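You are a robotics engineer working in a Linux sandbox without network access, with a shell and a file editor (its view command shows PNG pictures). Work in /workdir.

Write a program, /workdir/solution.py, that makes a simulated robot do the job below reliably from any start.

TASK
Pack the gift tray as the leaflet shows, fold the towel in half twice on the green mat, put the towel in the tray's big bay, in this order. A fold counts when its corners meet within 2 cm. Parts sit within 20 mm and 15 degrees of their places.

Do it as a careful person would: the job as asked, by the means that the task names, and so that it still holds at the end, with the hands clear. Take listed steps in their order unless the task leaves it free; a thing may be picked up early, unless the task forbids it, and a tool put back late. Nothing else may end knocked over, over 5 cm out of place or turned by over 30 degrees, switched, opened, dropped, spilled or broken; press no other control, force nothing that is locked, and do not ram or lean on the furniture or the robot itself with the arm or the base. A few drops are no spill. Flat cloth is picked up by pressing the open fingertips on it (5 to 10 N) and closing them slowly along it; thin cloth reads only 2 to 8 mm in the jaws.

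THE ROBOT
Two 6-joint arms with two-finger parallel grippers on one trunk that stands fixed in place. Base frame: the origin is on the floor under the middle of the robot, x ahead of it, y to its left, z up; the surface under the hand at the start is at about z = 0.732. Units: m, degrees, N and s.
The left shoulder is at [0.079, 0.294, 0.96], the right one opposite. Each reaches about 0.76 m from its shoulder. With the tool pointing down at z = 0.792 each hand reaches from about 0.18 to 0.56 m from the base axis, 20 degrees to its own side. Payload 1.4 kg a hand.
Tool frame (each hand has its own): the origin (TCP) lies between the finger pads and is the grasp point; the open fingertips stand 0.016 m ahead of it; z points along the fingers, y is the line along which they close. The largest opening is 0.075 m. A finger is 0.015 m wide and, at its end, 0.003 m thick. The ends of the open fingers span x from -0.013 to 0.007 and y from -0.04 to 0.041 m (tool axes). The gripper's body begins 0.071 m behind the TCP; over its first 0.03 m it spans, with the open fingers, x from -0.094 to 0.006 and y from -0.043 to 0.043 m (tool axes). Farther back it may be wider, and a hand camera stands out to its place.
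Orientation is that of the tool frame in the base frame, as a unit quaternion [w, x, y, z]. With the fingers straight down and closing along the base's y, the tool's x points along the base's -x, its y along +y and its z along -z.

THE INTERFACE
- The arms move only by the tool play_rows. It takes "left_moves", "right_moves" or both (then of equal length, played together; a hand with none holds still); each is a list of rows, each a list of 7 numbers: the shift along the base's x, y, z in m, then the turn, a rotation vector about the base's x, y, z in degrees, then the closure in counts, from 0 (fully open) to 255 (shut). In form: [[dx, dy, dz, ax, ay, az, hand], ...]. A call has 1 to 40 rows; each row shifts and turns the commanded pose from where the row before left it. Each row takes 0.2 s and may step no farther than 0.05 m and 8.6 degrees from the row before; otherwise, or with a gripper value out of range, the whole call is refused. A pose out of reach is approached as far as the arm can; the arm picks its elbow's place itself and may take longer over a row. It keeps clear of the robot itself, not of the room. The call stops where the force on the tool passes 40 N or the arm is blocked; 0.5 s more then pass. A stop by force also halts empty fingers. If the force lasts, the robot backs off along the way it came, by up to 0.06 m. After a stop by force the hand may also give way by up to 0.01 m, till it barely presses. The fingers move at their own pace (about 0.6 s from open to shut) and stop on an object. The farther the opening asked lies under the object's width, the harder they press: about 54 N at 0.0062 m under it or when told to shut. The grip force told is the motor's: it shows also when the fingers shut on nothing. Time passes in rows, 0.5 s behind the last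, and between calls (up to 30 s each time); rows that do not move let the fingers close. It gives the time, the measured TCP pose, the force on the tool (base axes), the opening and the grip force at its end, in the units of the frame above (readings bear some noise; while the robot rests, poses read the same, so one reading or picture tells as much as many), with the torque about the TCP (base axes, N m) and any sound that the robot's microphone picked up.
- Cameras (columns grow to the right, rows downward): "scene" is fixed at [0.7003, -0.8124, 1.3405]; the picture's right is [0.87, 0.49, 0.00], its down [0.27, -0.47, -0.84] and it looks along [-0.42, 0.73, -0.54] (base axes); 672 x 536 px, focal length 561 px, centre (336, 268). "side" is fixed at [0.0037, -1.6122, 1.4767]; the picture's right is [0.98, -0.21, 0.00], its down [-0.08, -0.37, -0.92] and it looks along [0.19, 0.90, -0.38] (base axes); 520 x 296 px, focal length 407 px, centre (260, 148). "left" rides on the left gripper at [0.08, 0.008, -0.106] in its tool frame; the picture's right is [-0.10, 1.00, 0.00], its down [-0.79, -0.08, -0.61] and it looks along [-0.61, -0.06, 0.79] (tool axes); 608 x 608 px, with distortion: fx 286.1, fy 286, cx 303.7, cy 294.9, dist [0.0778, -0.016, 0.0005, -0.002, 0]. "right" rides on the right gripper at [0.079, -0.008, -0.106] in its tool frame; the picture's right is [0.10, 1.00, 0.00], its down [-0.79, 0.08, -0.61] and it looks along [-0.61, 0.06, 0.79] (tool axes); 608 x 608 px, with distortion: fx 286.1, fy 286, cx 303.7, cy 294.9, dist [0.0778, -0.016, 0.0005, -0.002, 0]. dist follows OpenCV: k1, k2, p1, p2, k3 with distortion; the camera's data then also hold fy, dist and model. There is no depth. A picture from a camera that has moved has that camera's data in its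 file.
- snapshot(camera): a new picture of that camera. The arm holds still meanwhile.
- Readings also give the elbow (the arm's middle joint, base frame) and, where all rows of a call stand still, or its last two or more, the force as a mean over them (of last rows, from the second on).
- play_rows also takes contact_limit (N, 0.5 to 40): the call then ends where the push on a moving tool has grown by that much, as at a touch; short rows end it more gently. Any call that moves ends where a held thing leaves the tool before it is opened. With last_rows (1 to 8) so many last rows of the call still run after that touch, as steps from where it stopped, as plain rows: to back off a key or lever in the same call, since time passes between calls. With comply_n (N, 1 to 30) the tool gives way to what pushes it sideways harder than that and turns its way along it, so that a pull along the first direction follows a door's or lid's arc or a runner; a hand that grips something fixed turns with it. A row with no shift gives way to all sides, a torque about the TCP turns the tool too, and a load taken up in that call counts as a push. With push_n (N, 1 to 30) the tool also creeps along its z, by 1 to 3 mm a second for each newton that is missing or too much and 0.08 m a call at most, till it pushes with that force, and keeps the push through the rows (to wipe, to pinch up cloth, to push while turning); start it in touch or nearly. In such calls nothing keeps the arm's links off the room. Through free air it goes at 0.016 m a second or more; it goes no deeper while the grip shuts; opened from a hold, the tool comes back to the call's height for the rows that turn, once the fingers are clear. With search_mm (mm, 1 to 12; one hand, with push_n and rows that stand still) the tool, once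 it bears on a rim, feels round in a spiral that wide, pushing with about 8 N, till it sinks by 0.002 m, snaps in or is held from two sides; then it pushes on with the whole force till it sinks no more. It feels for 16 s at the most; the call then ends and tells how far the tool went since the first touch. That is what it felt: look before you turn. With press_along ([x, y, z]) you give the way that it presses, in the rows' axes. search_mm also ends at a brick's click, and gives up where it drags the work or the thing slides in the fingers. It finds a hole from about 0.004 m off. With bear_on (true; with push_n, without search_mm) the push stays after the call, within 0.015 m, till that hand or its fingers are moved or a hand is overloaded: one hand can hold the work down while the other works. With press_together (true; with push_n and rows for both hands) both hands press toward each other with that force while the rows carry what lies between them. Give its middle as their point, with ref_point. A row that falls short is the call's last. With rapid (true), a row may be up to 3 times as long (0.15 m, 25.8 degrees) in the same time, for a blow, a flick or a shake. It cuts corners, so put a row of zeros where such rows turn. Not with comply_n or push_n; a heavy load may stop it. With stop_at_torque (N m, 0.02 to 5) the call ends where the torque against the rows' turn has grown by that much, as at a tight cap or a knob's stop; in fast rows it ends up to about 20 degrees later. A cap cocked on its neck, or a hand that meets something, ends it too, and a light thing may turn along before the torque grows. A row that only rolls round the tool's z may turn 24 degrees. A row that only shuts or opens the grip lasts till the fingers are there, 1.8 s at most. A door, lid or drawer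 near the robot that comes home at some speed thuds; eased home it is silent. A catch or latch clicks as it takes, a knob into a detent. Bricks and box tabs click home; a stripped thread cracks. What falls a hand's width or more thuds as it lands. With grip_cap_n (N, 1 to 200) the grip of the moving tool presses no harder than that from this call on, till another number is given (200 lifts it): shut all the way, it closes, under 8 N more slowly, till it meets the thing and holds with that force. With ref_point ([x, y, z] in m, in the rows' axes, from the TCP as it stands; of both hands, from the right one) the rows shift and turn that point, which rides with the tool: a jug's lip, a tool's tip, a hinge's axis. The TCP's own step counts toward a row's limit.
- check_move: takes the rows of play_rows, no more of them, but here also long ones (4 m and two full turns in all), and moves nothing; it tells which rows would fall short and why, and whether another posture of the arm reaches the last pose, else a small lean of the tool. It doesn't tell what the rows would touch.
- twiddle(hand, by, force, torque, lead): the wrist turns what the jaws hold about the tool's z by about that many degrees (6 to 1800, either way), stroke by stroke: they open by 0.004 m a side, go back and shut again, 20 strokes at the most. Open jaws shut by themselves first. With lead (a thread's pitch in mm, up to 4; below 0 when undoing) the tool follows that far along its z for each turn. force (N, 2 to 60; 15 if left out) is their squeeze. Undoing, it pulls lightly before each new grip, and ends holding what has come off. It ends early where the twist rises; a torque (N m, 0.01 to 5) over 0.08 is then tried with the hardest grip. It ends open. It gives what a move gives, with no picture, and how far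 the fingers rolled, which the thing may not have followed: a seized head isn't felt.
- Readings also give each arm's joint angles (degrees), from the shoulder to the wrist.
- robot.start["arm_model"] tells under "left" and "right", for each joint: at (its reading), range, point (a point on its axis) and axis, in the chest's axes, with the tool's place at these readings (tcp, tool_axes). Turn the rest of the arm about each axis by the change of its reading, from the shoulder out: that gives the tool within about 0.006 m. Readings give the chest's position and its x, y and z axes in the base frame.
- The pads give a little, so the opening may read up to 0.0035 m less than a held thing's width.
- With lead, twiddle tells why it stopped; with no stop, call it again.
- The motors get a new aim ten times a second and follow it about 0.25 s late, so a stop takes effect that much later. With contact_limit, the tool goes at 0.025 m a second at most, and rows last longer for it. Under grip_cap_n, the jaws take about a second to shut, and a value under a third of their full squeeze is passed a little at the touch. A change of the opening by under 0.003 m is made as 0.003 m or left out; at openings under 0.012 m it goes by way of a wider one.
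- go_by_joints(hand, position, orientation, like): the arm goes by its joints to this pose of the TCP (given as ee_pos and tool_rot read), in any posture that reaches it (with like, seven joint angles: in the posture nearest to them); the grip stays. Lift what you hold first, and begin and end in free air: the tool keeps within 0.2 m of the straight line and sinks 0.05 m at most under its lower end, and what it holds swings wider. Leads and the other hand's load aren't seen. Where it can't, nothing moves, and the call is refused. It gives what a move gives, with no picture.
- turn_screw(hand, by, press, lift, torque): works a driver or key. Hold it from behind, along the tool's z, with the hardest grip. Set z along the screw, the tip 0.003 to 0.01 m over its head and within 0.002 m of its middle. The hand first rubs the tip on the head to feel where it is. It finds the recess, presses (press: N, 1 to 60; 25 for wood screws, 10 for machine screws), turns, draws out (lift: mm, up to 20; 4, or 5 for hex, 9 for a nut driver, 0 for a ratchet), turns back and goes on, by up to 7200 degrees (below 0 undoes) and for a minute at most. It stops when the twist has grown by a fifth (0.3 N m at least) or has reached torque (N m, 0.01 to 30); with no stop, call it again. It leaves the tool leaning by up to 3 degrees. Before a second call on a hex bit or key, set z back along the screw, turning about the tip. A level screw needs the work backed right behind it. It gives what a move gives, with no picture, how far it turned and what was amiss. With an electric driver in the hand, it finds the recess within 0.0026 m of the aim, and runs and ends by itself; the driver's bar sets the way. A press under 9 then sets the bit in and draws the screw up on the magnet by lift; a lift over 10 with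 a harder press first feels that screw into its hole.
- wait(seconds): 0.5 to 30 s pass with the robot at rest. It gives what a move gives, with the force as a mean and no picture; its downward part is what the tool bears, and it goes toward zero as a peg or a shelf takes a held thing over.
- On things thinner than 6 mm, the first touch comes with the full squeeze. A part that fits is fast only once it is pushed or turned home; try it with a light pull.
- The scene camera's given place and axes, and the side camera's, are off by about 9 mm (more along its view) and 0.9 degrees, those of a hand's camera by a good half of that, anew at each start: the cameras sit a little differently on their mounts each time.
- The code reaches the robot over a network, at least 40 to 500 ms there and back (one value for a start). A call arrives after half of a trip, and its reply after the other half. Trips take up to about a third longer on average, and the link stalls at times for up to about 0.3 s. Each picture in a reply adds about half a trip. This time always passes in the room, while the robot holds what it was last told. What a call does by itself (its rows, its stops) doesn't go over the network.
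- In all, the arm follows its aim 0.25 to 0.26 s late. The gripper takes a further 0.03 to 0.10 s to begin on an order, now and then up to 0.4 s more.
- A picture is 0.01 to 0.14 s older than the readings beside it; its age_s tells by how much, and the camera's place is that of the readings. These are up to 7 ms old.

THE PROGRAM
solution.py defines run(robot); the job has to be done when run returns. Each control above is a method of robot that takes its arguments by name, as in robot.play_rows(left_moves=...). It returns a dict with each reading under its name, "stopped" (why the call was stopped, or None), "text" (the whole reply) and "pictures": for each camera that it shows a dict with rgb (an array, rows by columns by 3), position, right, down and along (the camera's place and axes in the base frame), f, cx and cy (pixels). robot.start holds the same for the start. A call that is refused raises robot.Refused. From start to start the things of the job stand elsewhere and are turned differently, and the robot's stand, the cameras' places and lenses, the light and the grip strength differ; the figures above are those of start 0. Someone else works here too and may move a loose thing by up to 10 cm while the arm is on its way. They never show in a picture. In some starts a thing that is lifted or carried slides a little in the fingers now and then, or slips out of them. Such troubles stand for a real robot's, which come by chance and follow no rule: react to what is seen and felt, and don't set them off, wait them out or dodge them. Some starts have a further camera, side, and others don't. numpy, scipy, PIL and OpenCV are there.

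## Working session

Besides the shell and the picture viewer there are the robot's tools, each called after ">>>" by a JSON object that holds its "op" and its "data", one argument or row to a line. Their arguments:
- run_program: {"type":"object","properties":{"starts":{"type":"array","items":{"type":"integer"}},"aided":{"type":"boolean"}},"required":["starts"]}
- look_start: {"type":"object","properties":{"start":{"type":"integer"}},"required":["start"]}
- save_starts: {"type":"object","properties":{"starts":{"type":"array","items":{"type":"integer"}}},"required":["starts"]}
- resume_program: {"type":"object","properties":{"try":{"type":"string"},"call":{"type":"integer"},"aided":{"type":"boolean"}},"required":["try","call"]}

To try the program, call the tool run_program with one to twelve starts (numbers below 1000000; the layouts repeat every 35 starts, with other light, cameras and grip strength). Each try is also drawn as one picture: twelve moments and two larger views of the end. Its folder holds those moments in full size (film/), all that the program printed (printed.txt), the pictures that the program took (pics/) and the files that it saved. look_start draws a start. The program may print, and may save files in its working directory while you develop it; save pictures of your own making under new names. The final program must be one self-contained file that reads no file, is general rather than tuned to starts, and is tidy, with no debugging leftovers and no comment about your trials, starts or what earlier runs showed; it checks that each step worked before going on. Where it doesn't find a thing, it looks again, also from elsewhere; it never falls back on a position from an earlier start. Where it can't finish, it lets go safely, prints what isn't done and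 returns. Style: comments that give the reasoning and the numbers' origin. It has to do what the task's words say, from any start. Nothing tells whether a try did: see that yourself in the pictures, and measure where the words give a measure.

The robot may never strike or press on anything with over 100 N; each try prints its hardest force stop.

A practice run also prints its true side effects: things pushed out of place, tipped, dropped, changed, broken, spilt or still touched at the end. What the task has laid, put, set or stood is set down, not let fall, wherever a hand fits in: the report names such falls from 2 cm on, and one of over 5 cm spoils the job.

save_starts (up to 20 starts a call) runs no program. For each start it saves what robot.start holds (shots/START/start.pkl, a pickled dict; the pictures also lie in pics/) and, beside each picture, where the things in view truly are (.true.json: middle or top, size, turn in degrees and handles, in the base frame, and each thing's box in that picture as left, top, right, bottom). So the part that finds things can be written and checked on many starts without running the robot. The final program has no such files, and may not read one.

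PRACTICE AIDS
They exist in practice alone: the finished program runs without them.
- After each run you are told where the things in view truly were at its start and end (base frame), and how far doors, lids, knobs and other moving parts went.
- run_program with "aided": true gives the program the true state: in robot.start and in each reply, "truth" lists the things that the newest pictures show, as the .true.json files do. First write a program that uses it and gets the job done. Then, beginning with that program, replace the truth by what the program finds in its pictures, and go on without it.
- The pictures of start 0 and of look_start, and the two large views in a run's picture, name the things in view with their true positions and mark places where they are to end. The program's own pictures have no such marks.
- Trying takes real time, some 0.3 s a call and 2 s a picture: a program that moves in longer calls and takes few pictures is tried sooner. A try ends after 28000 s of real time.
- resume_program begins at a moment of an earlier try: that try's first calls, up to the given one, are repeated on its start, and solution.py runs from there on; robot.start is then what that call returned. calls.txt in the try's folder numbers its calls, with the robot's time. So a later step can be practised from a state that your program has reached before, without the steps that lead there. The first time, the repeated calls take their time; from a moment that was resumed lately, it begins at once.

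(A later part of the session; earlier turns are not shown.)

>>> {"op": "run_program", "data": {
  "starts": [39,9,10,12,13,24,25,26],
  "aided": true
}}

```text
start 39: the program ran to its end; ended at 689 s after 381 calls; force stops 0; side effects: none; picture: runs/044_start39/film.png
truly, at the start (base frame, m): blue left-foot slide middle [0.392, 0.329, 0.761], turned 77.0 degrees; blue right-foot slide middle [0.318, 0.208, 0.761], turned -89.0 degrees; soap bar middle [0.667, 0.294, 0.743], turned -77.0 degrees; nail brush middle [0.513, 0.198, 0.743], turned 87.0 degrees; bubble bath middle [0.663, 0.132, 0.766], turned -45.0 degrees; towel middle [0.395, -0.064, 0.735], its own corners [[0.27, -0.267, 0.735], [0.532, -0.251, 0.736], [0.514, 0.131, 0.735], [0.252, 0.115, 0.735]], 100% lying open; green mat top [0.395, -0.065, 0.732], turned -90.0 degrees; tray's big bay top [0.395, -0.4, 0.735], turned -90.0 degrees; gift tray middle [0.395, -0.49, 0.748], turned -90.0 degrees
truly, at the end (base frame, m): blue left-foot slide middle [0.363, -0.538, 0.766], turned -91.0 degrees; blue right-foot slide middle [0.366, -0.623, 0.766], turned -91.0 degrees; soap bar middle [0.496, -0.533, 0.748], turned -90.0 degrees; nail brush middle [0.495, -0.597, 0.748], turned -90.0 degrees; bubble bath middle [0.498, -0.645, 0.771], turned -166.0 degrees; towel middle [0.397, -0.411, 0.748], its own corners [[0.488, -0.469, 0.738], [0.499, -0.469, 0.743], [0.497, -0.459, 0.748], [0.49, -0.458, 0.755]], 27% lying open; green mat top [0.395, -0.065, 0.732], turned -90.0 degrees; tray's big bay top [0.395, -0.4, 0.735], turned -90.0 degrees; gift tray middle [0.394, -0.49, 0.748], turned -90.0 degrees

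start 9: the program ran to its end; ended at 787 s after 377 calls; force stops 0; side effects: none; picture: runs/044_start9/film.png
truly, at the start (base frame, m): blue left-foot slide middle [0.371, 0.404, 0.761], turned -113.0 degrees; blue right-foot slide middle [0.363, 0.267, 0.761], turned -85.0 degrees; soap bar middle [0.67, 0.422, 0.743], turned 80.0 degrees; nail brush middle [0.64, 0.337, 0.743], turned 75.0 degrees; bubble bath middle [0.56, 0.221, 0.766], turned -112.0 degrees; towel middle [0.395, -0.014, 0.735], its own corners [[0.27, -0.217, 0.735], [0.532, -0.201, 0.736], [0.514, 0.181, 0.735], [0.252, 0.165, 0.735]], 100% lying open; green mat top [0.395, -0.015, 0.732], turned -90.0 degrees; tray's big bay top [0.395, -0.35, 0.735], turned -90.0 degrees
truly, at the end (base frame, m): blue left-foot slide middle [0.362, -0.492, 0.766], turned -93.0 degrees; blue right-foot slide middle [0.367, -0.573, 0.766], turned -89.0 degrees; soap bar middle [0.496, -0.486, 0.748], turned 89.0 degrees; nail brush middle [0.494, -0.549, 0.748], turned -90.0 degrees; bubble bath middle [0.497, -0.597, 0.771], turned 128.0 degrees; towel middle [0.4, -0.354, 0.748], its own corners [[0.488, -0.414, 0.738], [0.499, -0.415, 0.743], [0.493, -0.412, 0.749], [0.489, -0.409, 0.757]], 26% lying open; green mat top [0.395, -0.015, 0.732], turned -90.0 degrees; tray's big bay top [0.394, -0.35, 0.735], turned -90.0 degrees; gift tray middle [0.394, -0.44, 0.748], turned -90.0 degrees; small grey right-foot slide middle [0.455, -0.717, 0.761], turned 93.0 degrees

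start 10: the program ran to its end; ended at 821 s after 416 calls; force stops 0; side effects: none; picture: runs/044_start10/film.png
truly, at the start (base frame, m): blue left-foot slide middle [0.286, 0.369, 0.761], turned -124.0 degrees; blue right-foot slide middle [0.329, 0.203, 0.761], turned -86.0 degrees; soap bar middle [0.615, 0.219, 0.743], turned -51.0 degrees; nail brush middle [0.439, 0.337, 0.743], turned 28.0 degrees; bubble bath middle [0.596, 0.344, 0.766], turned 105.0 degrees; towel middle [0.395, -0.064, 0.735], its own corners [[0.27, -0.267, 0.735], [0.532, -0.251, 0.736], [0.514, 0.131, 0.735], [0.252, 0.115, 0.735]], 100% lying open; green mat top [0.395, -0.065, 0.732], turned -90.0 degrees; tray's big bay top [0.395, -0.4, 0.735], turned -90.0 degrees
truly, at the end (base frame, m): blue left-foot slide middle [0.364, -0.543, 0.766], turned -93.0 degrees; blue right-foot slide middle [0.365, -0.624, 0.766], turned -89.0 degrees; soap bar middle [0.499, -0.527, 0.748], turned -94.0 degrees; nail brush middle [0.495, -0.596, 0.748], turned -91.0 degrees; bubble bath middle [0.498, -0.647, 0.771], turned -15.0 degrees; towel middle [0.398, -0.412, 0.748], its own corners [[0.489, -0.461, 0.738], [0.503, -0.458, 0.739], [0.498, -0.458, 0.749], [0.492, -0.466, 0.755]], 26% lying open; green mat top [0.395, -0.065, 0.732], turned -90.0 degrees; tray's big bay top [0.395, -0.4, 0.735], turned -90.0 degrees; gift tray middle [0.395, -0.49, 0.748], turned -90.0 degrees; small grey right-foot slide middle [0.455, -0.767, 0.761], turned 93.0 degrees

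start 12: the program ran to its end; ended at 680 s after 382 calls; force stops 0; side effects: none; picture: runs/044_start12/film.png
truly, at the start (base frame, m): blue left-foot slide middle [0.348, 0.516, 0.761], turned 93.0 degrees; blue right-foot slide middle [0.324, 0.412, 0.761], turned -93.0 degrees; soap bar middle [0.616, 0.398, 0.743], turned 55.0 degrees; nail brush middle [0.633, 0.548, 0.743], turned -110.0 degrees; bubble bath middle [0.354, 0.597, 0.766], turned 131.0 degrees; towel middle [0.395, 0.136, 0.735], its own corners [[0.27, -0.067, 0.735], [0.532, -0.051, 0.736], [0.514, 0.331, 0.735], [0.252, 0.315, 0.735]], 100% lying open; green mat top [0.395, 0.135, 0.732], turned -90.0 degrees; tray's big bay top [0.395, -0.2, 0.735], turned -90.0 degrees; gift tray middle [0.395, -0.29, 0.748], turned -90.0 degrees
truly, at the end (base frame, m): blue left-foot slide middle [0.365, -0.342, 0.766], turned -92.0 degrees; blue right-foot slide middle [0.365, -0.426, 0.766], turned -91.0 degrees; soap bar middle [0.501, -0.325, 0.748], turned -93.0 degrees; nail brush middle [0.497, -0.396, 0.748], turned 90.0 degrees; bubble bath middle [0.496, -0.446, 0.771], turned -73.0 degrees; towel middle [0.398, -0.207, 0.748], its own corners [[0.488, -0.263, 0.738], [0.497, -0.257, 0.742], [0.497, -0.259, 0.748], [0.493, -0.265, 0.754]], 26% lying open; green mat top [0.395, 0.135, 0.732], turned -90.0 degrees; tray's big bay top [0.395, -0.199, 0.735], turned -90.0 degrees; gift tray middle [0.395, -0.289, 0.748], turned -90.0 degrees; small grey right-foot slide middle [0.455, -0.567, 0.761], turned 93.0 degrees; yellow tie head middle [0.339, -0.701, 0.737], turned -101.0 degrees; small yellow left-foot slide middle [0.452, -0.756, 0.762], turned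 90.0 degrees

start 13: the program ran to its end; ended at 756 s after 414 calls; force stops 0; side effects: none; picture: runs/044_start13/film.png
truly, at the start (base frame, m): blue left-foot slide middle [0.348, 0.428, 0.761], turned 99.0 degrees; blue right-foot slide middle [0.445, 0.277, 0.761], turned 92.0 degrees; soap bar middle [0.665, 0.28, 0.743], turned 174.0 degrees; nail brush middle [0.561, 0.407, 0.743], turned 43.0 degrees; bubble bath middle [0.644, 0.413, 0.766], turned -140.0 degrees; towel middle [0.445, -0.014, 0.735], its own corners [[0.32, -0.217, 0.735], [0.582, -0.2, 0.736], [0.564, 0.181, 0.735], [0.302, 0.165, 0.735]], 100% lying open; green mat top [0.445, -0.015, 0.732], turned -90.0 degrees; tray's big bay top [0.445, -0.35, 0.735], turned -90.0 degrees
truly, at the end (base frame, m): blue left-foot slide middle [0.414, -0.49, 0.766], turned -91.0 degrees; blue right-foot slide middle [0.417, -0.572, 0.766], turned -92.0 degrees; soap bar middle [0.549, -0.476, 0.748], turned 87.0 degrees; nail brush middle [0.545, -0.547, 0.748], turned -90.0 degrees; bubble bath middle [0.547, -0.598, 0.771], turned 109.0 degrees; towel middle [0.447, -0.352, 0.748], its own corners [[0.544, -0.408, 0.738], [0.552, -0.41, 0.743], [0.541, -0.406, 0.751], [0.539, -0.396, 0.758]], 26% lying open; green mat top [0.445, -0.015, 0.732], turned -90.0 degrees; tray's big bay top [0.445, -0.35, 0.735], turned -90.0 degrees; gift tray middle [0.445, -0.44, 0.748], turned -90.0 degrees; small grey right-foot slide middle [0.505, -0.717, 0.761], turned 93.0 degrees

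start 24: the program ran to its end; ended at 691 s after 386 calls; force stops 0; side effects: none; picture: runs/044_start24/film.png
truly, at the start (base frame, m): blue left-foot slide middle [0.633, 0.441, 0.761], turned -68.0 degrees; blue right-foot slide middle [0.33, 0.44, 0.761], turned -90.0 degrees; soap bar middle [0.685, 0.592, 0.743], turned -115.0 degrees; nail brush middle [0.538, 0.55, 0.743], turned 170.0 degrees; bubble bath middle [0.323, 0.541, 0.766], turned -175.0 degrees; towel middle [0.395, 0.136, 0.735], its own corners [[0.27, -0.067, 0.735], [0.532, -0.051, 0.736], [0.514, 0.331, 0.735], [0.252, 0.315, 0.735]], 100% lying open; green mat top [0.395, 0.135, 0.732], turned -90.0 degrees; tray's big bay top [0.395, -0.2, 0.735], turned -90.0 degrees; gift tray middle [0.395, -0.29, 0.748], turned -90.0 degrees
truly, at the end (base frame, m): blue left-foot slide middle [0.366, -0.343, 0.766], turned -91.0 degrees; blue right-foot slide middle [0.359, -0.425, 0.766], turned -90.0 degrees; soap bar middle [0.498, -0.33, 0.748], turned 88.0 degrees; nail brush middle [0.5, -0.403, 0.748], turned 89.0 degrees; bubble bath middle [0.496, -0.449, 0.771], turned 31.0 degrees; towel middle [0.406, -0.205, 0.748], its own corners [[0.5, -0.254, 0.738], [0.511, -0.251, 0.742], [0.501, -0.258, 0.749], [0.495, -0.268, 0.754]], 27% lying open; green mat top [0.395, 0.135, 0.732], turned -90.0 degrees; tray's big bay top [0.395, -0.2, 0.735], turned -90.0 degrees; gift tray middle [0.395, -0.29, 0.748], turned -90.0 degrees; small grey right-foot slide middle [0.455, -0.567, 0.761], turned 93.0 degrees; yellow tie head middle [0.339, -0.701, 0.737], turned -101.0 degrees; small yellow left-foot slide middle [0.452, -0.756, 0.762], turned 90.0 degrees

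start 25: the program ran to its end; ended at 804 s after 390 calls; force stops 0; side effects: none; picture: runs/044_start25/film.png
truly, at the start (base frame, m): blue left-foot slide middle [0.415, 0.348, 0.761], turned 84.0 degrees; blue right-foot slide middle [0.442, 0.204, 0.761], turned -92.0 degrees; soap bar middle [0.669, 0.177, 0.743], turned -6.0 degrees; nail brush middle [0.578, 0.324, 0.743], turned -62.0 degrees; bubble bath middle [0.65, 0.267, 0.766], turned 36.0 degrees; towel middle [0.445, -0.064, 0.735], its own corners [[0.32, -0.267, 0.735], [0.582, -0.251, 0.736], [0.564, 0.131, 0.735], [0.302, 0.115, 0.735]], 100% lying open; green mat top [0.445, -0.065, 0.732], turned -90.0 degrees; tray's big bay top [0.445, -0.4, 0.735], turned -90.0 degrees
truly, at the end (base frame, m): blue left-foot slide middle [0.415, -0.539, 0.766], turned -92.0 degrees; blue right-foot slide middle [0.416, -0.623, 0.766], turned -92.0 degrees; soap bar middle [0.547, -0.525, 0.748], turned -94.0 degrees; nail brush middle [0.541, -0.594, 0.748], turned -95.0 degrees; bubble bath middle [0.548, -0.645, 0.771], turned -59.0 degrees; towel middle [0.449, -0.407, 0.747], its own corners [[0.545, -0.459, 0.738], [0.556, -0.456, 0.744], [0.551, -0.45, 0.749], [0.546, -0.441, 0.757]], 27% lying open; green mat top [0.445, -0.065, 0.732], turned -90.0 degrees; tray's big bay top [0.445, -0.399, 0.735], turned -90.0 degrees; gift tray middle [0.445, -0.489, 0.748], turned -90.0 degrees

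start 26: the program ran to its end; ended at 841 s after 391 calls; force stops 0; side effects: none; picture: runs/044_start26/film.png
truly, at the start (base frame, m): blue left-foot slide middle [0.374, 0.448, 0.761], turned 78.0 degrees; blue right-foot slide middle [0.404, 0.299, 0.761], turned -95.0 degrees; soap bar middle [0.537, 0.484, 0.743], turned -7.0 degrees; nail brush middle [0.574, 0.318, 0.743], turned 56.0 degrees; bubble bath middle [0.708, 0.247, 0.766], turned -88.0 degrees; towel middle [0.445, 0.036, 0.735], its own corners [[0.32, -0.167, 0.735], [0.582, -0.15, 0.736], [0.564, 0.231, 0.735], [0.302, 0.215, 0.735]], 100% lying open; green mat top [0.445, 0.035, 0.732], turned -90.0 degrees; tray's big bay top [0.445, -0.3, 0.735], turned -90.0 degrees; gift tray middle [0.445, -0.39, 0.748], turned -90.0 degrees
truly, at the end (base frame, m): blue left-foot slide middle [0.413, -0.439, 0.766], turned -90.0 degrees; blue right-foot slide middle [0.42, -0.524, 0.766], turned -90.0 degrees; soap bar middle [0.549, -0.426, 0.748], turned -92.0 degrees; nail brush middle [0.548, -0.498, 0.748], turned -91.0 degrees; bubble bath middle [0.548, -0.547, 0.771], turned -178.0 degrees; towel middle [0.451, -0.305, 0.748], its own corners [[0.54, -0.361, 0.738], [0.552, -0.358, 0.742], [0.549, -0.356, 0.748], [0.543, -0.362, 0.755]], 25% lying open; green mat top [0.445, 0.035, 0.732], turned -90.0 degrees; tray's big bay top [0.445, -0.3, 0.735], turned -90.0 degrees; gift tray middle [0.445, -0.39, 0.748], turned -90.0 degrees; small grey right-foot slide middle [0.505, -0.667, 0.761], turned 93.0 degrees
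```

```bash
cd /workdir/dev; python3 rc.py 123 044 2>&1 | cut -c1-220; grep -hE '^(!|FAILED|LOSE|SLID|Stopped)' ../runs/044_*/out.txt | cut -c1-150 | head -30; python3 t_b3.py 044 2>&1 | tail -22 | cut -c1-200
```

```text
044_12 r o 32 tries 1 stop 0 tilt 32 bite 22 pz 4 Fz 5 cx 0 w 2.2 G 52 inj 21 seen 4 slide 9 slide2 4 slide3 1 land 3 z 11 flap -1 res 3 resy -8 cz 11
044_24 r o 32 tries 1 stop 0 tilt 36 bite 21 pz 5 Fz 4 cx 2 w 2.5 G 30 inj 14 seen -2 slide 10 slide2 -1 slide3 -0 land 1 z 11 flap 5 res -4 resy -7 cz 11
044_26 r o 32 tries 1 stop 1 tilt 36 bite 22 pz 3 Fz 6 cx -1 w 2.3 G 55 inj 13 seen -3 slide 8 slide2 -2 slide3 -1 land 4 z 11 flap 7 res -2 resy -7 cz 12
044_9 r o 32 tries 1 stop 1 tilt 8 bite 22 pz 0 Fz 6 cx 1 w 2.3 G 59 inj 12 seen -1 slide 7 slide2 -2 slide3 0 land 1 z 12 flap 7 res -6 resy -3 cz 10
044_13 r o 32 tries 1 stop 1 tilt 28 bite 18 pz 3 Fz 3 cx -3 w 2.1 G 60 inj 10 seen -2 slide 5 slide2 -1 slide3 -0 land -1 z 11 flap 7 res -8 resy 3 cz 11
044_39 r o 32 tries 1 stop 0 tilt 8 bite 22 pz 0 Fz 5 cx 2 w 2.5 G 49 inj 10 seen -1 slide 6 slide2 -3 slide3 0 land 2 z 11 flap 8 res -6 resy -2 cz 11
044_10 r o 32 tries 2 stop 0 tilt 8 bite 20 pz 1 Fz 5 cx -2 w 2.5 G 54 inj 17 seen -2 slide 8 slide2 -3 slide3 0 land 4 z 11 flap 9 res -5 resy -9 cz 8
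044_25 r o 32 tries 1 stop 0 tilt 32 bite 20 pz 3 Fz 6 cx -0 w 2.6 G 58 inj 19 seen -1 slide 14 slide2 -2 slide3 -0 land 8 z 12 flap 10 res -2 resy -4 cz 15
  N 8 o 31.8±0.3(-0.1) tries 1.1±0.3(0.3) stop 0.4±0.5(0.1) tilt 23.6±12.4(-0.4) bite 20.9±1.4(-0.5) pz 2.4±1.6(-0.5) Fz 4.9±1.0(0.0) cx -0.1±1.7(-0.2) w 2.4±0.2(0.5) G 52.1±8.8(0.3) inj 14.2±3.9(-0.4) seen -0.9±2.1(-0.8
044_24 l o 32 tries 1 stop 0 tilt 8 bite 19 pz 2 Fz 4 cx 1 w 2.5 G 57 inj 8 seen -1 slide 8 slide2 0 slide3 -1 land 13 z 11 flap 10 res 4 resy -10 cz 9
044_26 l o 32 tries 1 stop 1 tilt 24 bite 21 pz 0 Fz 4 cx -0 w 2.2 G 54 inj 7 seen -2 slide 7 slide2 0 slide3 -0 land 13 z 12 flap 11 res 2 resy -11 cz 10
044_12 l o 32 tries 1 stop 0 tilt 8 bite 21 pz 0 Fz 5 cx 1 w 2.3 G 52 inj 21 seen 12 slide 7 slide2 13 slide3 0 land 13 z 11 flap 12 res 1 resy -12 cz 12
044_10 l o 32 tries 2 stop 0 tilt 16 bite 20 pz 1 Fz 4 cx -3 w 2.5 G 53 inj 13 seen -2 slide 7 slide2 1 slide3 0 land 14 z 12 flap 15 res -1 resy -14 cz 13
044_39 l o 32 tries 1 stop 0 tilt 24 bite 21 pz 2 Fz 4 cx -2 w 3.2 G 50 inj 18 seen -2 slide 14 slide2 0 slide3 0 land 24 z 11 flap 30 res -6 resy -12 cz 11
044_13 l o 32 tries 1 stop 1 tilt 28 bite 22 pz 2 Fz 5 cx -0 w 2.3 G 57 inj 12 seen -1 slide 8 slide2 -0 slide3 -1 land 17 z 13 flap 34 res -16 resy -15 cz 9
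044_25 l o 32 tries 1 stop 0 tilt 32 bite 19 pz 3 Fz 4 cx 1 w 2.6 G 58 inj 18 seen -1 slide 18 slide2 0 slide3 -0 land 22 z 13 flap 35 res -13 resy -14 cz 12
044_9 l o 32 tries 1 stop 1 tilt 8 bite 22 pz -2 Fz 5 cx -1 w 2.9 G 59 inj 24 seen -1 slide 21 slide2 -0 slide3 0 land 29 z 11 flap 39 res -10 resy -16 cz 14
  N 8 o 31.9±0.3(0.5) tries 1.1±0.3(-0.3) stop 0.4±0.5(0.3) tilt 18.5±9.2(0.4) bite 20.6±0.9(0.4) pz 1.1±1.4(0.1) Fz 4.6±0.4(0.3) cx -0.2±1.4(-0.2) w 2.6±0.3(0.6) G 55.0±3.1(0.4) inj 14.9±5.8(0.6) seen 0.2±4.4(-0.3) slid
044_10 {} tries 1 tilt 8 ltilt 4 lbank 15 bite 38 cy -15 w 6.5 slide 4 slide2 183 slide3 0 land 22 z 13 flap3 24 flap2 26 f1y -14 y1 -6 y2 -4 y3 -2 dx2 1 dx3 -0 x1 -5 x2 -5 x3 -5 z3 25 S 8
044_12 {} tries 1 tilt 8 ltilt 8 lbank 15 bite 37 cy -14 w 6.7 slide 4 slide2 27 slide3 -1 land 21 z 13 flap3 25 flap2 26 f1y -12 y1 -6 y2 -4 y3 -3 dx2 3 dx3 1 x1 3 x2 0 x3 -3 z3 22 S 7
044_13 {} tries 1 tilt 8 ltilt 8 lbank 16 bite 37 cy -16 w 6.8 slide 2 slide2 142 slide3 -2 land 30 z 15 flap3 31 flap2 31 f1y -15 y1 2 y2 1 y3 1 dx2 7 dx3 5 x1 -8 x2 -2 x3 12 z3 27 S 20
044_24 {} tries 1 tilt 8 ltilt 8 lbank 16 bite 37 cy -14 w 6.7 slide 4 slide2 24 slide3 -1 land 26 z 14 flap3 26 flap2 28 f1y -10 y1 -5 y2 -1 y3 1 dx2 1 dx3 1 x1 -4 x2 -4 x3 -8 z3 23 S 8
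044_25 {} tries 1 tilt 8 ltilt 8 lbank 15 bite 38 cy -16 w 6.3 slide 5 slide2 181 slide3 0 land 25 z 14 flap3 27 flap2 30 f1y -14 y1 -4 y2 -5 y3 -2 dx2 5 dx3 4 x1 -2 x2 3 x3 15 z3 24 S 17
044_26 {} tries 1 tilt 8 ltilt 8 lbank 15 bite 37 cy -16 w 6.7 slide 3 slide2 114 slide3 0 land 24 z 14 flap3 26 flap2 28 f1y -11 y1 -4 y2 -4 y3 -2 dx2 2 dx3 3 x1 -3 x2 -3 x3 -4 z3 25 S 5
044_39 {} tries 1 tilt 8 ltilt 4 lbank 15 bite 37 cy -16 w 6.8 slide 3 slide2 179 slide3 0 land 26 z 14 flap3 27 flap2 30 f1y -12 y1 -2 y2 -4 y3 -1 dx2 6 dx3 5 x1 -6 x2 4 x3 9 z3 25 S 15
044_9 {} tries 1 tilt 8 ltilt 4 lbank 15 bite 38 cy -17 w 6.5 slide 2 slide2 125 slide3 -0 land 25 z 15 flap3 26 flap2 25 f1y -16 y1 -2 y2 0 y3 -1 dx2 3 dx3 3 x1 -7 x2 -6 x3 4 z3 28 S 11
  N 8 tilt 8.1±0.2(-0.1) ltilt 6.6±1.9(0.3) lbank 15.4±0.1(0.7) bite 37.3±0.5(-0.4) cy -15.6±1.1(-0.4) w 6.6±0.2(0.3) slide 3.4±1.0(-0.5) slide2 121.9±60.8(0.2) slide3 -0.5±0.7(-0.6) land 24.9±2.5(0.9) z 14.0±0.8(0.7) fl
044_10 o 75 tries 1 stop 1 bite 64 cy 18 w 10.9 flap 61 du1 8 du2 5 du3 1 dv1 8 dv2 8 dv3 0 u1 14 u2 9 u3 3 v1 3 v2 3 v3 -5 z3 23 S0 8 S 14
044_12 o 75 tries 1 stop 0 bite 63 cy 17 w 10.6 flap 60 du1 3 du2 5 du3 2 dv1 3 dv2 4 dv3 1 u1 9 u2 9 u3 5 v1 6 v2 4 v3 -2 z3 22 S0 7 S 11
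044_13 o 75 tries 1 stop 1 bite 67 cy 15 w 10.8 flap 66 du1 10 du2 -2 du3 -4 dv1 6 dv2 4 dv3 -0 u1 8 u2 -3 u3 -5 v1 -2 v2 2 v3 12 z3 26 S0 20 S 19
044_24 o 75 tries 1 stop 0 bite 67 cy 15 w 11.2 flap 72 du1 6 du2 -0 du3 -4 dv1 7 dv2 0 dv3 -6 u1 11 u2 1 u3 -5 v1 3 v2 -4 v3 -14 z3 22 S0 8 S 23
044_25 o 75 tries 1 stop 0 bite 66 cy 17 w 10.9 flap 65 du1 7 du2 1 du3 -1 dv1 5 dv2 6 dv3 3 u1 11 u2 6 u3 1 v1 3 v2 9 v3 18 z3 25 S0 17 S 18
044_26 o 75 tries 1 stop 0 bite 64 cy 16 w 11.0 flap 60 du1 8 du2 5 du3 1 dv1 6 dv2 8 dv3 3 u1 12 u2 9 u3 3 v1 3 v2 5 v3 -1 z3 23 S0 5 S 12
044_39 o 75 tries 1 stop 0 bite 66 cy 8 w 10.4 flap 59 du1 9 du2 5 du3 1 dv1 6 dv2 6 dv3 2 u1 11 u2 9 u3 2 v1 0 v2 10 v3 11 z3 23 S0 15 S 14
044_9 o 75 tries 1 stop 0 bite 64 cy 18 w 11.1 flap 59 du1 9 du2 5 du3 0 dv1 6 dv2 8 dv3 1 u1 11 u2 5 u3 1 v1 -1 v2 2 v3 5 z3 25 S0 11 S 12
  N 8 o 74.9±0.1(-0.3) stop 0.2±0.4(0.4) bite 65.1±1.6(0.4) cy 15.7±3.0(-0.3) w 10.9±0.2(0.1) flap 62.6±4.2(-0.1) du1 7.5±2.1(1.0) du2 3.0±2.7(-0.2) du3 -0.5±2.2(-0.3) dv1 5.9±1.4(0.6) dv2 5.5±2.6(0.4) dv3 0.5±2.7(0.2) u
SLID left slide (398,-12,795|39 t4) err [  0   2 -12] yaw -1 truetilt 2 q0.95 s0.84 w 0.0341
SLID right slide (402,-63,771|-0 t6) err [ 1  1 -4] yaw 1 truetilt 2 q0.93 s0.97 w 0.0332
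SLID right slide (396,-71,765|-4 t8) err [ 8 -3 -4] yaw -3 truetilt 1 q0.60 s0.97 w 0.0316
SLID right slide (360,-625,826|2 t4) err [ 0 -3  4] yaw -2 truetilt 8 q0.87 s0.95 w 0.0316
!PINCH FAILED 1 [0.0443, 0.0437] None corners [[138.7, -184.2], [121.2, 196.9]]
SLID right slide (390,143,773|20 t2) err [ 0  1 -6] yaw 1 truetilt 1 q1.17 s0.92 w 0.0332
SLID right slide (388,133,760|19 t3) err [ 3  1 -5] yaw 0 truetilt 1 q0.97 s0.96 w 0.0321
SLID brush (621,551,762|70 t1) err [ 1 -2  2] yaw -0 truetilt 1 q0.87 s0.84 w 0.0331
LOSE left slide [0.387 0.41  0.76 ]
LOSE brush [0.557 0.409 0.742]
FAILED approach left slide
FAILED approach left slide
FAILED approach left slide
FAILED approach left slide
FAILED approach left slide
FAILED approach left slide
FAILED approach left slide
SLID left slide (628,440,757|23 t4) err [-5  2  2] yaw -1 truetilt 1 q0.98 s0.92 w 0.0317
SLID left slide (411,139,785|20 t4) err [1 1 1] yaw 1 truetilt 2 q0.98 s0.96 w 0.0315
SLID left slide (396,135,758|20 t1) err [ 1  4 -6] yaw 3 truetilt 1 q0.91 s0.98 w 0.0319
SLID left slide (364,-337,792|-0 t4) err [ 1  1 -3] yaw 2 truetilt 2 q0.90 s0.94 w 0.0319
SLID right slide (405,130,761|18 t2) err [ 5  0 -4] yaw -0 truetilt 1 q0.82 s0.96 w 0.0319
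LOSE soap [0.693 0.591 0.772]
SLID left slide (400,-16,815|80 t1) err [-1 -5 -3] yaw 0 truetilt 2 q0.94 s0.74 w 0.0323
SLID right slide (465,-63,777|1 t2) err [2 0 0] yaw -0 truetilt 3 q0.66 s0.94 w 0.0314
LOSE right slide [ 0.448 -0.066  0.767]
SLID brush (459,-69,769|80 t3) err [ 0 -1  0] yaw -0 truetilt 1 q0.79 s0.95 w 0.0587
SLID left slide (379,37,764|82 t3) err [ 0  6 -3] yaw -1 truetilt 1 q1.01 s0.95 w 0.0319
SLID left slide (410,-434,790|1 t4) err [ 2 -1 -2] yaw -0 truetilt 3 q0.89 s0.93 w 0.0319
SLID right slide (406,-65,773|-1 t3) err [ 1  0 -4] yaw -0 truetilt 2 q0.99 s0.89 w 0.0335
l 8 current 9.6 7.6 [-1.  1.  2. 16. 17. 19.]
   ['inj'] [-4.85  1.89] 4.8 [-7. -4.  2. 11.]
   ['inj', 'dbl'] [-5.78  2.01 -2.25] 4.8 [-7. -4.  2. 10.]
   ['inj', 'dbl', 're'] [-5.89  2.02 -2.41  0.27] 4.8 [-7. -4.  2. 10.]
   ['inj', 'dbl', 're', 'tilt'] [-11.87   1.81   1.38  -1.48   0.42] 3.1 [-3. -2.  2.  7.]
   ['inj', 'dbl', 're', 'tilt', 'drawn'] [-10.45   1.88  -0.34  -0.9    0.34  -3.64] 2.9 [-4. -2.  1.  7.]
   ['inj', 'dbl', 're', 'tilt', 'drawn', 'lean'] [ 8.27  1.52  1.62 -1.61  0.46 -1.64  1.11] 2.8 [-3. -3.  0.  7.]
     044_13 l tries 1 w 2.3 G 56 tilt 28 ltilt 8 lean -16 inj 12 track 6 need 28 drawn 0 resy -15 {} dbl 0 re 0 cur 19
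     044_10 l tries 2 w 2.8 G 54 tilt 16 ltilt 8 lean -16 inj 13 track 1 need 18 drawn 0 resy -14 {} dbl 1 re 1 cur 8
     044_25 l tries 1 w 2.6 G 58 tilt 32 ltilt 9 lean -15 inj 18 track 6 need 30 drawn 0 resy -14 {} dbl 0 re 0 cur 16
     044_39 l tries 1 w 3.2 G 50 tilt 24 ltilt 8 lean -16 inj 18 track 2 need 30 drawn 0 resy -12 {} dbl 1 re 0 cur 16
     044_9 l tries 1 w 2.9 G 59 tilt 8 ltilt 8 lean -11 inj 24 track 3 need 38 drawn 0 resy -16 {} dbl 1 re 0 cur 17
r 8 current 2.3 4.0 [-5. -1.  1.  6.  6.  8.]
   ['inj'] [4.24 0.04] 2.8 [-6. -2.  3.  3.]
   ['inj', 'dbl'] [4.24 0.04 0.  ] 2.8 [-6. -2.  3.  3.]
   ['inj', 'dbl', 're'] [ 6.39 -0.15  0.    4.  ] 2.6 [-6. -2.  2.  3.]
   ['inj', 'dbl', 're', 'tilt'] [ 6.24  0.    0.    2.06 -0.07] 2.5 [-5. -1.  3.  3.]
   ['inj', 'dbl', 're', 'tilt', 'drawn'] [ 4.53  0.16 -0.    0.91 -0.05 -6.85] 1.3 [-2. -1.  1.  2.]
   ['inj', 'dbl', 're', 'tilt', 'drawn', 'lean'] [17.73 -0.    0.    1.91 -0.07 -5.49  0.76] 1.1 [-2. -1.  1.  2.]
```

```bash
cd /workdir/dev; cat t_b3.py; cat rc.py; ls ../runs | sed 's/_start.*//' | sort | uniq -c | tail -16
```

```text
from rc import *
rows=[]
for n,V,R in recs(sys.argv[1:]):
    c=cycle(R,1)
    if not c: continue
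    drawn=[r for r in R if r['kind']=='drawn' and r['layers']==1]
    if c['landed']['mat'][0,3]<.37 and not drawn: continue
    ini,pin,lan,fin=(c[k]['truth']*1e3 for k in('measured','pinched','landed','after'))
    for b,t,h in zip((0,3),(1,2),('right','left')):
        ok=c['pinched']['ok'][h]
        if not isinstance(ok,tuple): continue
        far=ok[1][0]*1e3
        if drawn: far=max(far,tip(drawn[-1],h)[0])
        seen=c['landed']['seen'][(-1,1 if h=='left' else -1)][0]*1e3
        inj=262-(far-seen); A=tip(c['landed'],h); flap=A[0]-fin[t,0]; tl=c['landed']['tool'][h]
        track=A[0]-fingertips(c['left']['planned'][h])[0]*1e3; need=flap+(fin[b,0]-seen)-track   # the flap to reckon with for res = 0
        rows.append(dict(n=n,h=h[0],tries=c['tries'],w=c['pinched']['w'][h]*1e3,G=c['pinched']['G'][h],tilt=tilt(c['pressed']['tool'][h]),ltilt=tilt(tl),lean=np.degrees(np.arcsin(-tl[0,2])),inj=inj,track=track,need=need,drawn=float(bool(drawn)),resy=fin[t,1]-fin[b,1],V=str(V)))
for h in 'lr':
    S=[r for r in rows if r['h']==h]
    for r in S: r['dbl']=float(r['w']>2.75 and r['G']>30); r['re']=float(r['tries']>1); r['cur']=r['need']-7-np.clip(r['inj']-10,0,22)+(8 if h=='r' else 0)
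    y=np.array([r['need'] for r in S]); cur=np.array([r['cur'] for r in S]); print(h,len(S),'current',cur.mean().round(1),cur.std().round(1),np.sort(cur).round()[[0,1,2,-3,-2,-1]])
    for keys in (['inj'],['inj','dbl'],['inj','dbl','re'],['inj','dbl','re','tilt'],['inj','dbl','re','tilt','drawn'],['inj','dbl','re','tilt','drawn','lean']):
        A=np.array([[1]+[r[k] for k in keys] for r in S]); co=np.linalg.lstsq(A,y,rcond=None)[0]; e=y-A@co; print('  ',keys,co.round(2),e.std().round(1),np.sort(e).round()[[0,1,-2,-1]])
    if h=='l':
        for r in sorted(S,key=lambda r:r['inj']):
            if r['dbl'] or r['re'] or abs(r['cur'])>7: print('    ',fmt(r))
from ld import *
import glob,sys
def recs(runs):
    for f in sorted(sum((glob.glob(f'/workdir/runs/{r}*/rec.pkl') for r in runs),[])):
        d=pickle.load(open(f,'rb')); yield f.split('/')[-2].replace('start',''),d['V'],d['rec']
def tilt(t): return np.degrees(np.arcsin(-t[2,0]))
def cycle(R,L):
    """the records of the last pinch with L layers"""
    ks=[k for k,r in enumerate(R) if r['layers']==L and r['kind']=='pinched' and r['ok']]
    if not ks: return None
    k=ks[-1]; o={'pinched':R[k],'tries':sum(r['layers']==L and r['kind']=='pinched' for r in R)}
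    for r in R[:k]:
        if r['kind'] in('measured','pressed','shut') and r['layers']==L: o[r['kind']]=r
    for r in R[k+1:]:
        if r['kind'] in('landed','opened','left') and r['layers']==L: o.setdefault(r['kind'],r)
        if r['kind'] in('measured','stowed'): o['after']=r; break
    return o if 'after' in o else None
def fmt(r): return ' '.join(v if isinstance(v,str) else '%s %.1f'%(k,v) if k=='w' else '%s %.0f'%(k,v) for k,v in r.items())
def stats(rows,key):
    K=[k for k,v in rows[0].items() if not isinstance(v,str)]; A=np.array([[r[k] for k in K] for r in rows],float)
    with np.errstate(all='ignore'): print('  N',len(A),*['%s %.1f±%.1f(%.1f)'%(k,A[:,i].mean(),A[:,i].std(),np.corrcoef(A[:,i],A[:,K.index(key)])[0,1]) for i,k in enumerate(K) if A[:,i].std()>0])
def tip(r,h): return fingertips(r['tool'][h])*1e3
def f1(runs):
    rows=[]
    for n,V,R in recs(runs):
        c=cycle(R,1)
        if not c: continue
        ini,pin,lan,fin=(c[k]['truth']*1e3 for k in('measured','pinched','landed','after'))
        for b,t,h in zip((0,3),(1,2),('right','left')):
            P,S,A,B=(tip(c[k],h) for k in('pressed','shut','landed','left')); e=np.interp(P[1],ini[[1,2],1],ini[[1,2],0]); o=c['pressed']['w'][h]*1e3
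            rows.append(dict(run=n,h=h[0],o=o,tries=c['tries'],stop=bool(c['shut']['stopped']),tilt=tilt(c['pressed']['tool'][h]),bite=e-P[0]+o/2,pz=P[2],Fz=c['pressed']['F'][h][2],cx=S[0]-P[0],w=c['landed']['w'][h]*1e3,G=c['landed']['G'][h],
               inj=(262-1e3*(c['pinched']['ok'][h][1][0]-c['landed']['seen'][(-1,1 if h=='left' else -1)][0])) if isinstance(c['pinched']['ok'][h],tuple) else 0,seen=c['landed']['seen'][(-1,1 if h=='left' else -1)][0]*1e3-pin[b,0],slide=pin[b,0]-ini[b,0],slide2=lan[b,0]-pin[b,0],slide3=fin[b,0]-lan[b,0],land=A[0]-lan[b,0],z=A[2],flap=A[0]-fin[t,0],res=fin[t,0]-fin[b,0],resy=fin[t,1]-fin[b,1],cz=fin[t,2]))
    return rows
def f2(runs):
    rows=[]; h='left'
    for n,V,R in recs(runs):
        c=cycle(R,2)
        if not c: continue
        ini,pin,lan,fin=(c[k]['truth']*1e3 for k in('measured','pinched','landed','after')); P,S,A=(tip(c[k],h) for k in('pressed','shut','landed')); o=c['pressed']['w'][h]*1e3; tl=c['landed']['tool'][h]
        rows.append(dict(run=n,V=str(V),tries=c['tries'],tilt=tilt(c['pressed']['tool'][h]),ltilt=tilt(tl),lbank=np.degrees(np.arcsin(tl[2,1]*np.sign(tl[1,1]))),bite=ini[3,1]-P[1]+o/2,cy=S[1]-P[1],w=c['landed']['w'][h]*1e3,
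           slide=pin[0,1]-ini[0,1],slide2=lan[0,1]-pin[0,1],slide3=fin[0,1]-lan[0,1],land=A[1]-lan[0,1],z=A[2],flap3=A[1]-fin[3,1],flap2=A[1]-fin[2,1],f1y=ini[2,1]-ini[3,1],y1=fin[1,1]-fin[0,1],y2=fin[2,1]-fin[0,1],y3=fin[3,1]-fin[0,1],
           dx2=(fin[2,0]-A[0])-(ini[2,0]-P[0]),dx3=(fin[3,0]-A[0])-(ini[3,0]-P[0]),x1=fin[1,0]-fin[0,0],x2=fin[2,0]-fin[0,0],x3=fin[3,0]-fin[0,0],z3=fin[3,2],S=spread(fin)))
    return rows
def spread(L): return max(np.linalg.norm((a-b)[:2]) for a in L for b in L)
def f3(runs):
    rows=[]; h='right'
    for n,V,R in recs(runs):
        c=cycle(R,4)
        if not c: continue
        ini,fin=(c[k]['truth']*1e3 for k in('measured','after')); P,S,A=(tip(c[k],h) for k in('pressed','shut','landed')); o=c['pressed']['w'][h]*1e3
        a=(ini-ini[0])[:,:2]@[[0,1],[-1,0]]; d=(fin-fin[0])[:,:2]; e=d-a
        rows.append(dict(run=n,o=o,tries=c['tries'],stop=bool(c['shut']['stopped']),bite=P[1]-ini[0,1]+o/2,cy=S[1]-P[1],w=c['landed']['w'][h]*1e3,flap=fin[0,0]-A[0],du1=e[1,0],du2=e[2,0],du3=e[3,0],dv1=e[1,1],dv2=e[2,1],dv3=e[3,1],u1=d[1,0],u2=d[2,0],u3=d[3,0],v1=d[1,1],v2=d[2,1],v3=d[3,1],z3=fin[3,2],S0=spread(ini),S=spread(fin)))
    return rows
if __name__=='__main__':
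    runs=sys.argv[2:]
    if '1' in sys.argv[1]:
        rows=f1(runs)
        for h in 'rl':
            for r in sorted((r for r in rows if r['h']==h),key=lambda r:(round(r['o']/2),r['flap'])): print(fmt(r))
            stats([r for r in rows if r['h']==h],'flap')
    for k,f,key in(('2',f2,'flap3'),('3',f3,'du1')):
        if k in sys.argv[1]:
            rows=f(runs); [print(fmt(r)) for r in rows]; stats(rows,key)
      1 028
      1 029
     12 030
      9 031
     10 032
      8 034
     10 035
     10 036
     10 037
     10 038
     10 039
     10 040
     10 041
      8 042
      8 043
      8 044
```

```bash
cd /workdir/dev; grep -E '^(F1|F2|FS|DRAWN|!)' ../runs/044_start{13,24,25,9}/out.txt | cut -c1-330
```

```text
../runs/044_start13/out.txt:F1 [-8.  3.] [-16. -15.]
../runs/044_start13/out.txt:DRAWN 2 [([-109.0, 165.1], [-149.3, 292.1])]
../runs/044_start13/out.txt:F2 [[-8, 2], [-2, 1], [12, 1]] 20
../runs/044_start13/out.txt:FS [[8, -2], [-3, 2], [-5, 12]] 19
../runs/044_start24/out.txt:F1 [-4. -7.] [  4. -10.]
../runs/044_start24/out.txt:DRAWN 2 [([-91.8, 166.5], [-97.4, 178.9])]
../runs/044_start24/out.txt:F2 [[-4, -5], [-4, -1], [-8, 1]] 8
../runs/044_start24/out.txt:FS [[11, 3], [1, -4], [-5, -14]] 23
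../runs/044_start25/out.txt:F1 [-2. -4.] [-13. -14.]
../runs/044_start25/out.txt:DRAWN 2 [([-96.9, 167.9], [-142.8, 335.7])]
../runs/044_start25/out.txt:F2 [[-2, -4], [3, -5], [15, -2]] 17
../runs/044_start25/out.txt:FS [[11, 3], [6, 9], [1, 18]] 18
../runs/044_start9/out.txt:F1 [-6. -3.] [-10. -16.]
../runs/044_start9/out.txt:DRAWN 2 [([-91.2, 167.1], [-116.0, 275.7])]
../runs/044_start9/out.txt:F2 [[-7, -2], [-6, 0], [4, -1]] 11
../runs/044_start9/out.txt:FS [[11, -1], [5, 2], [1, 5]] 12
```

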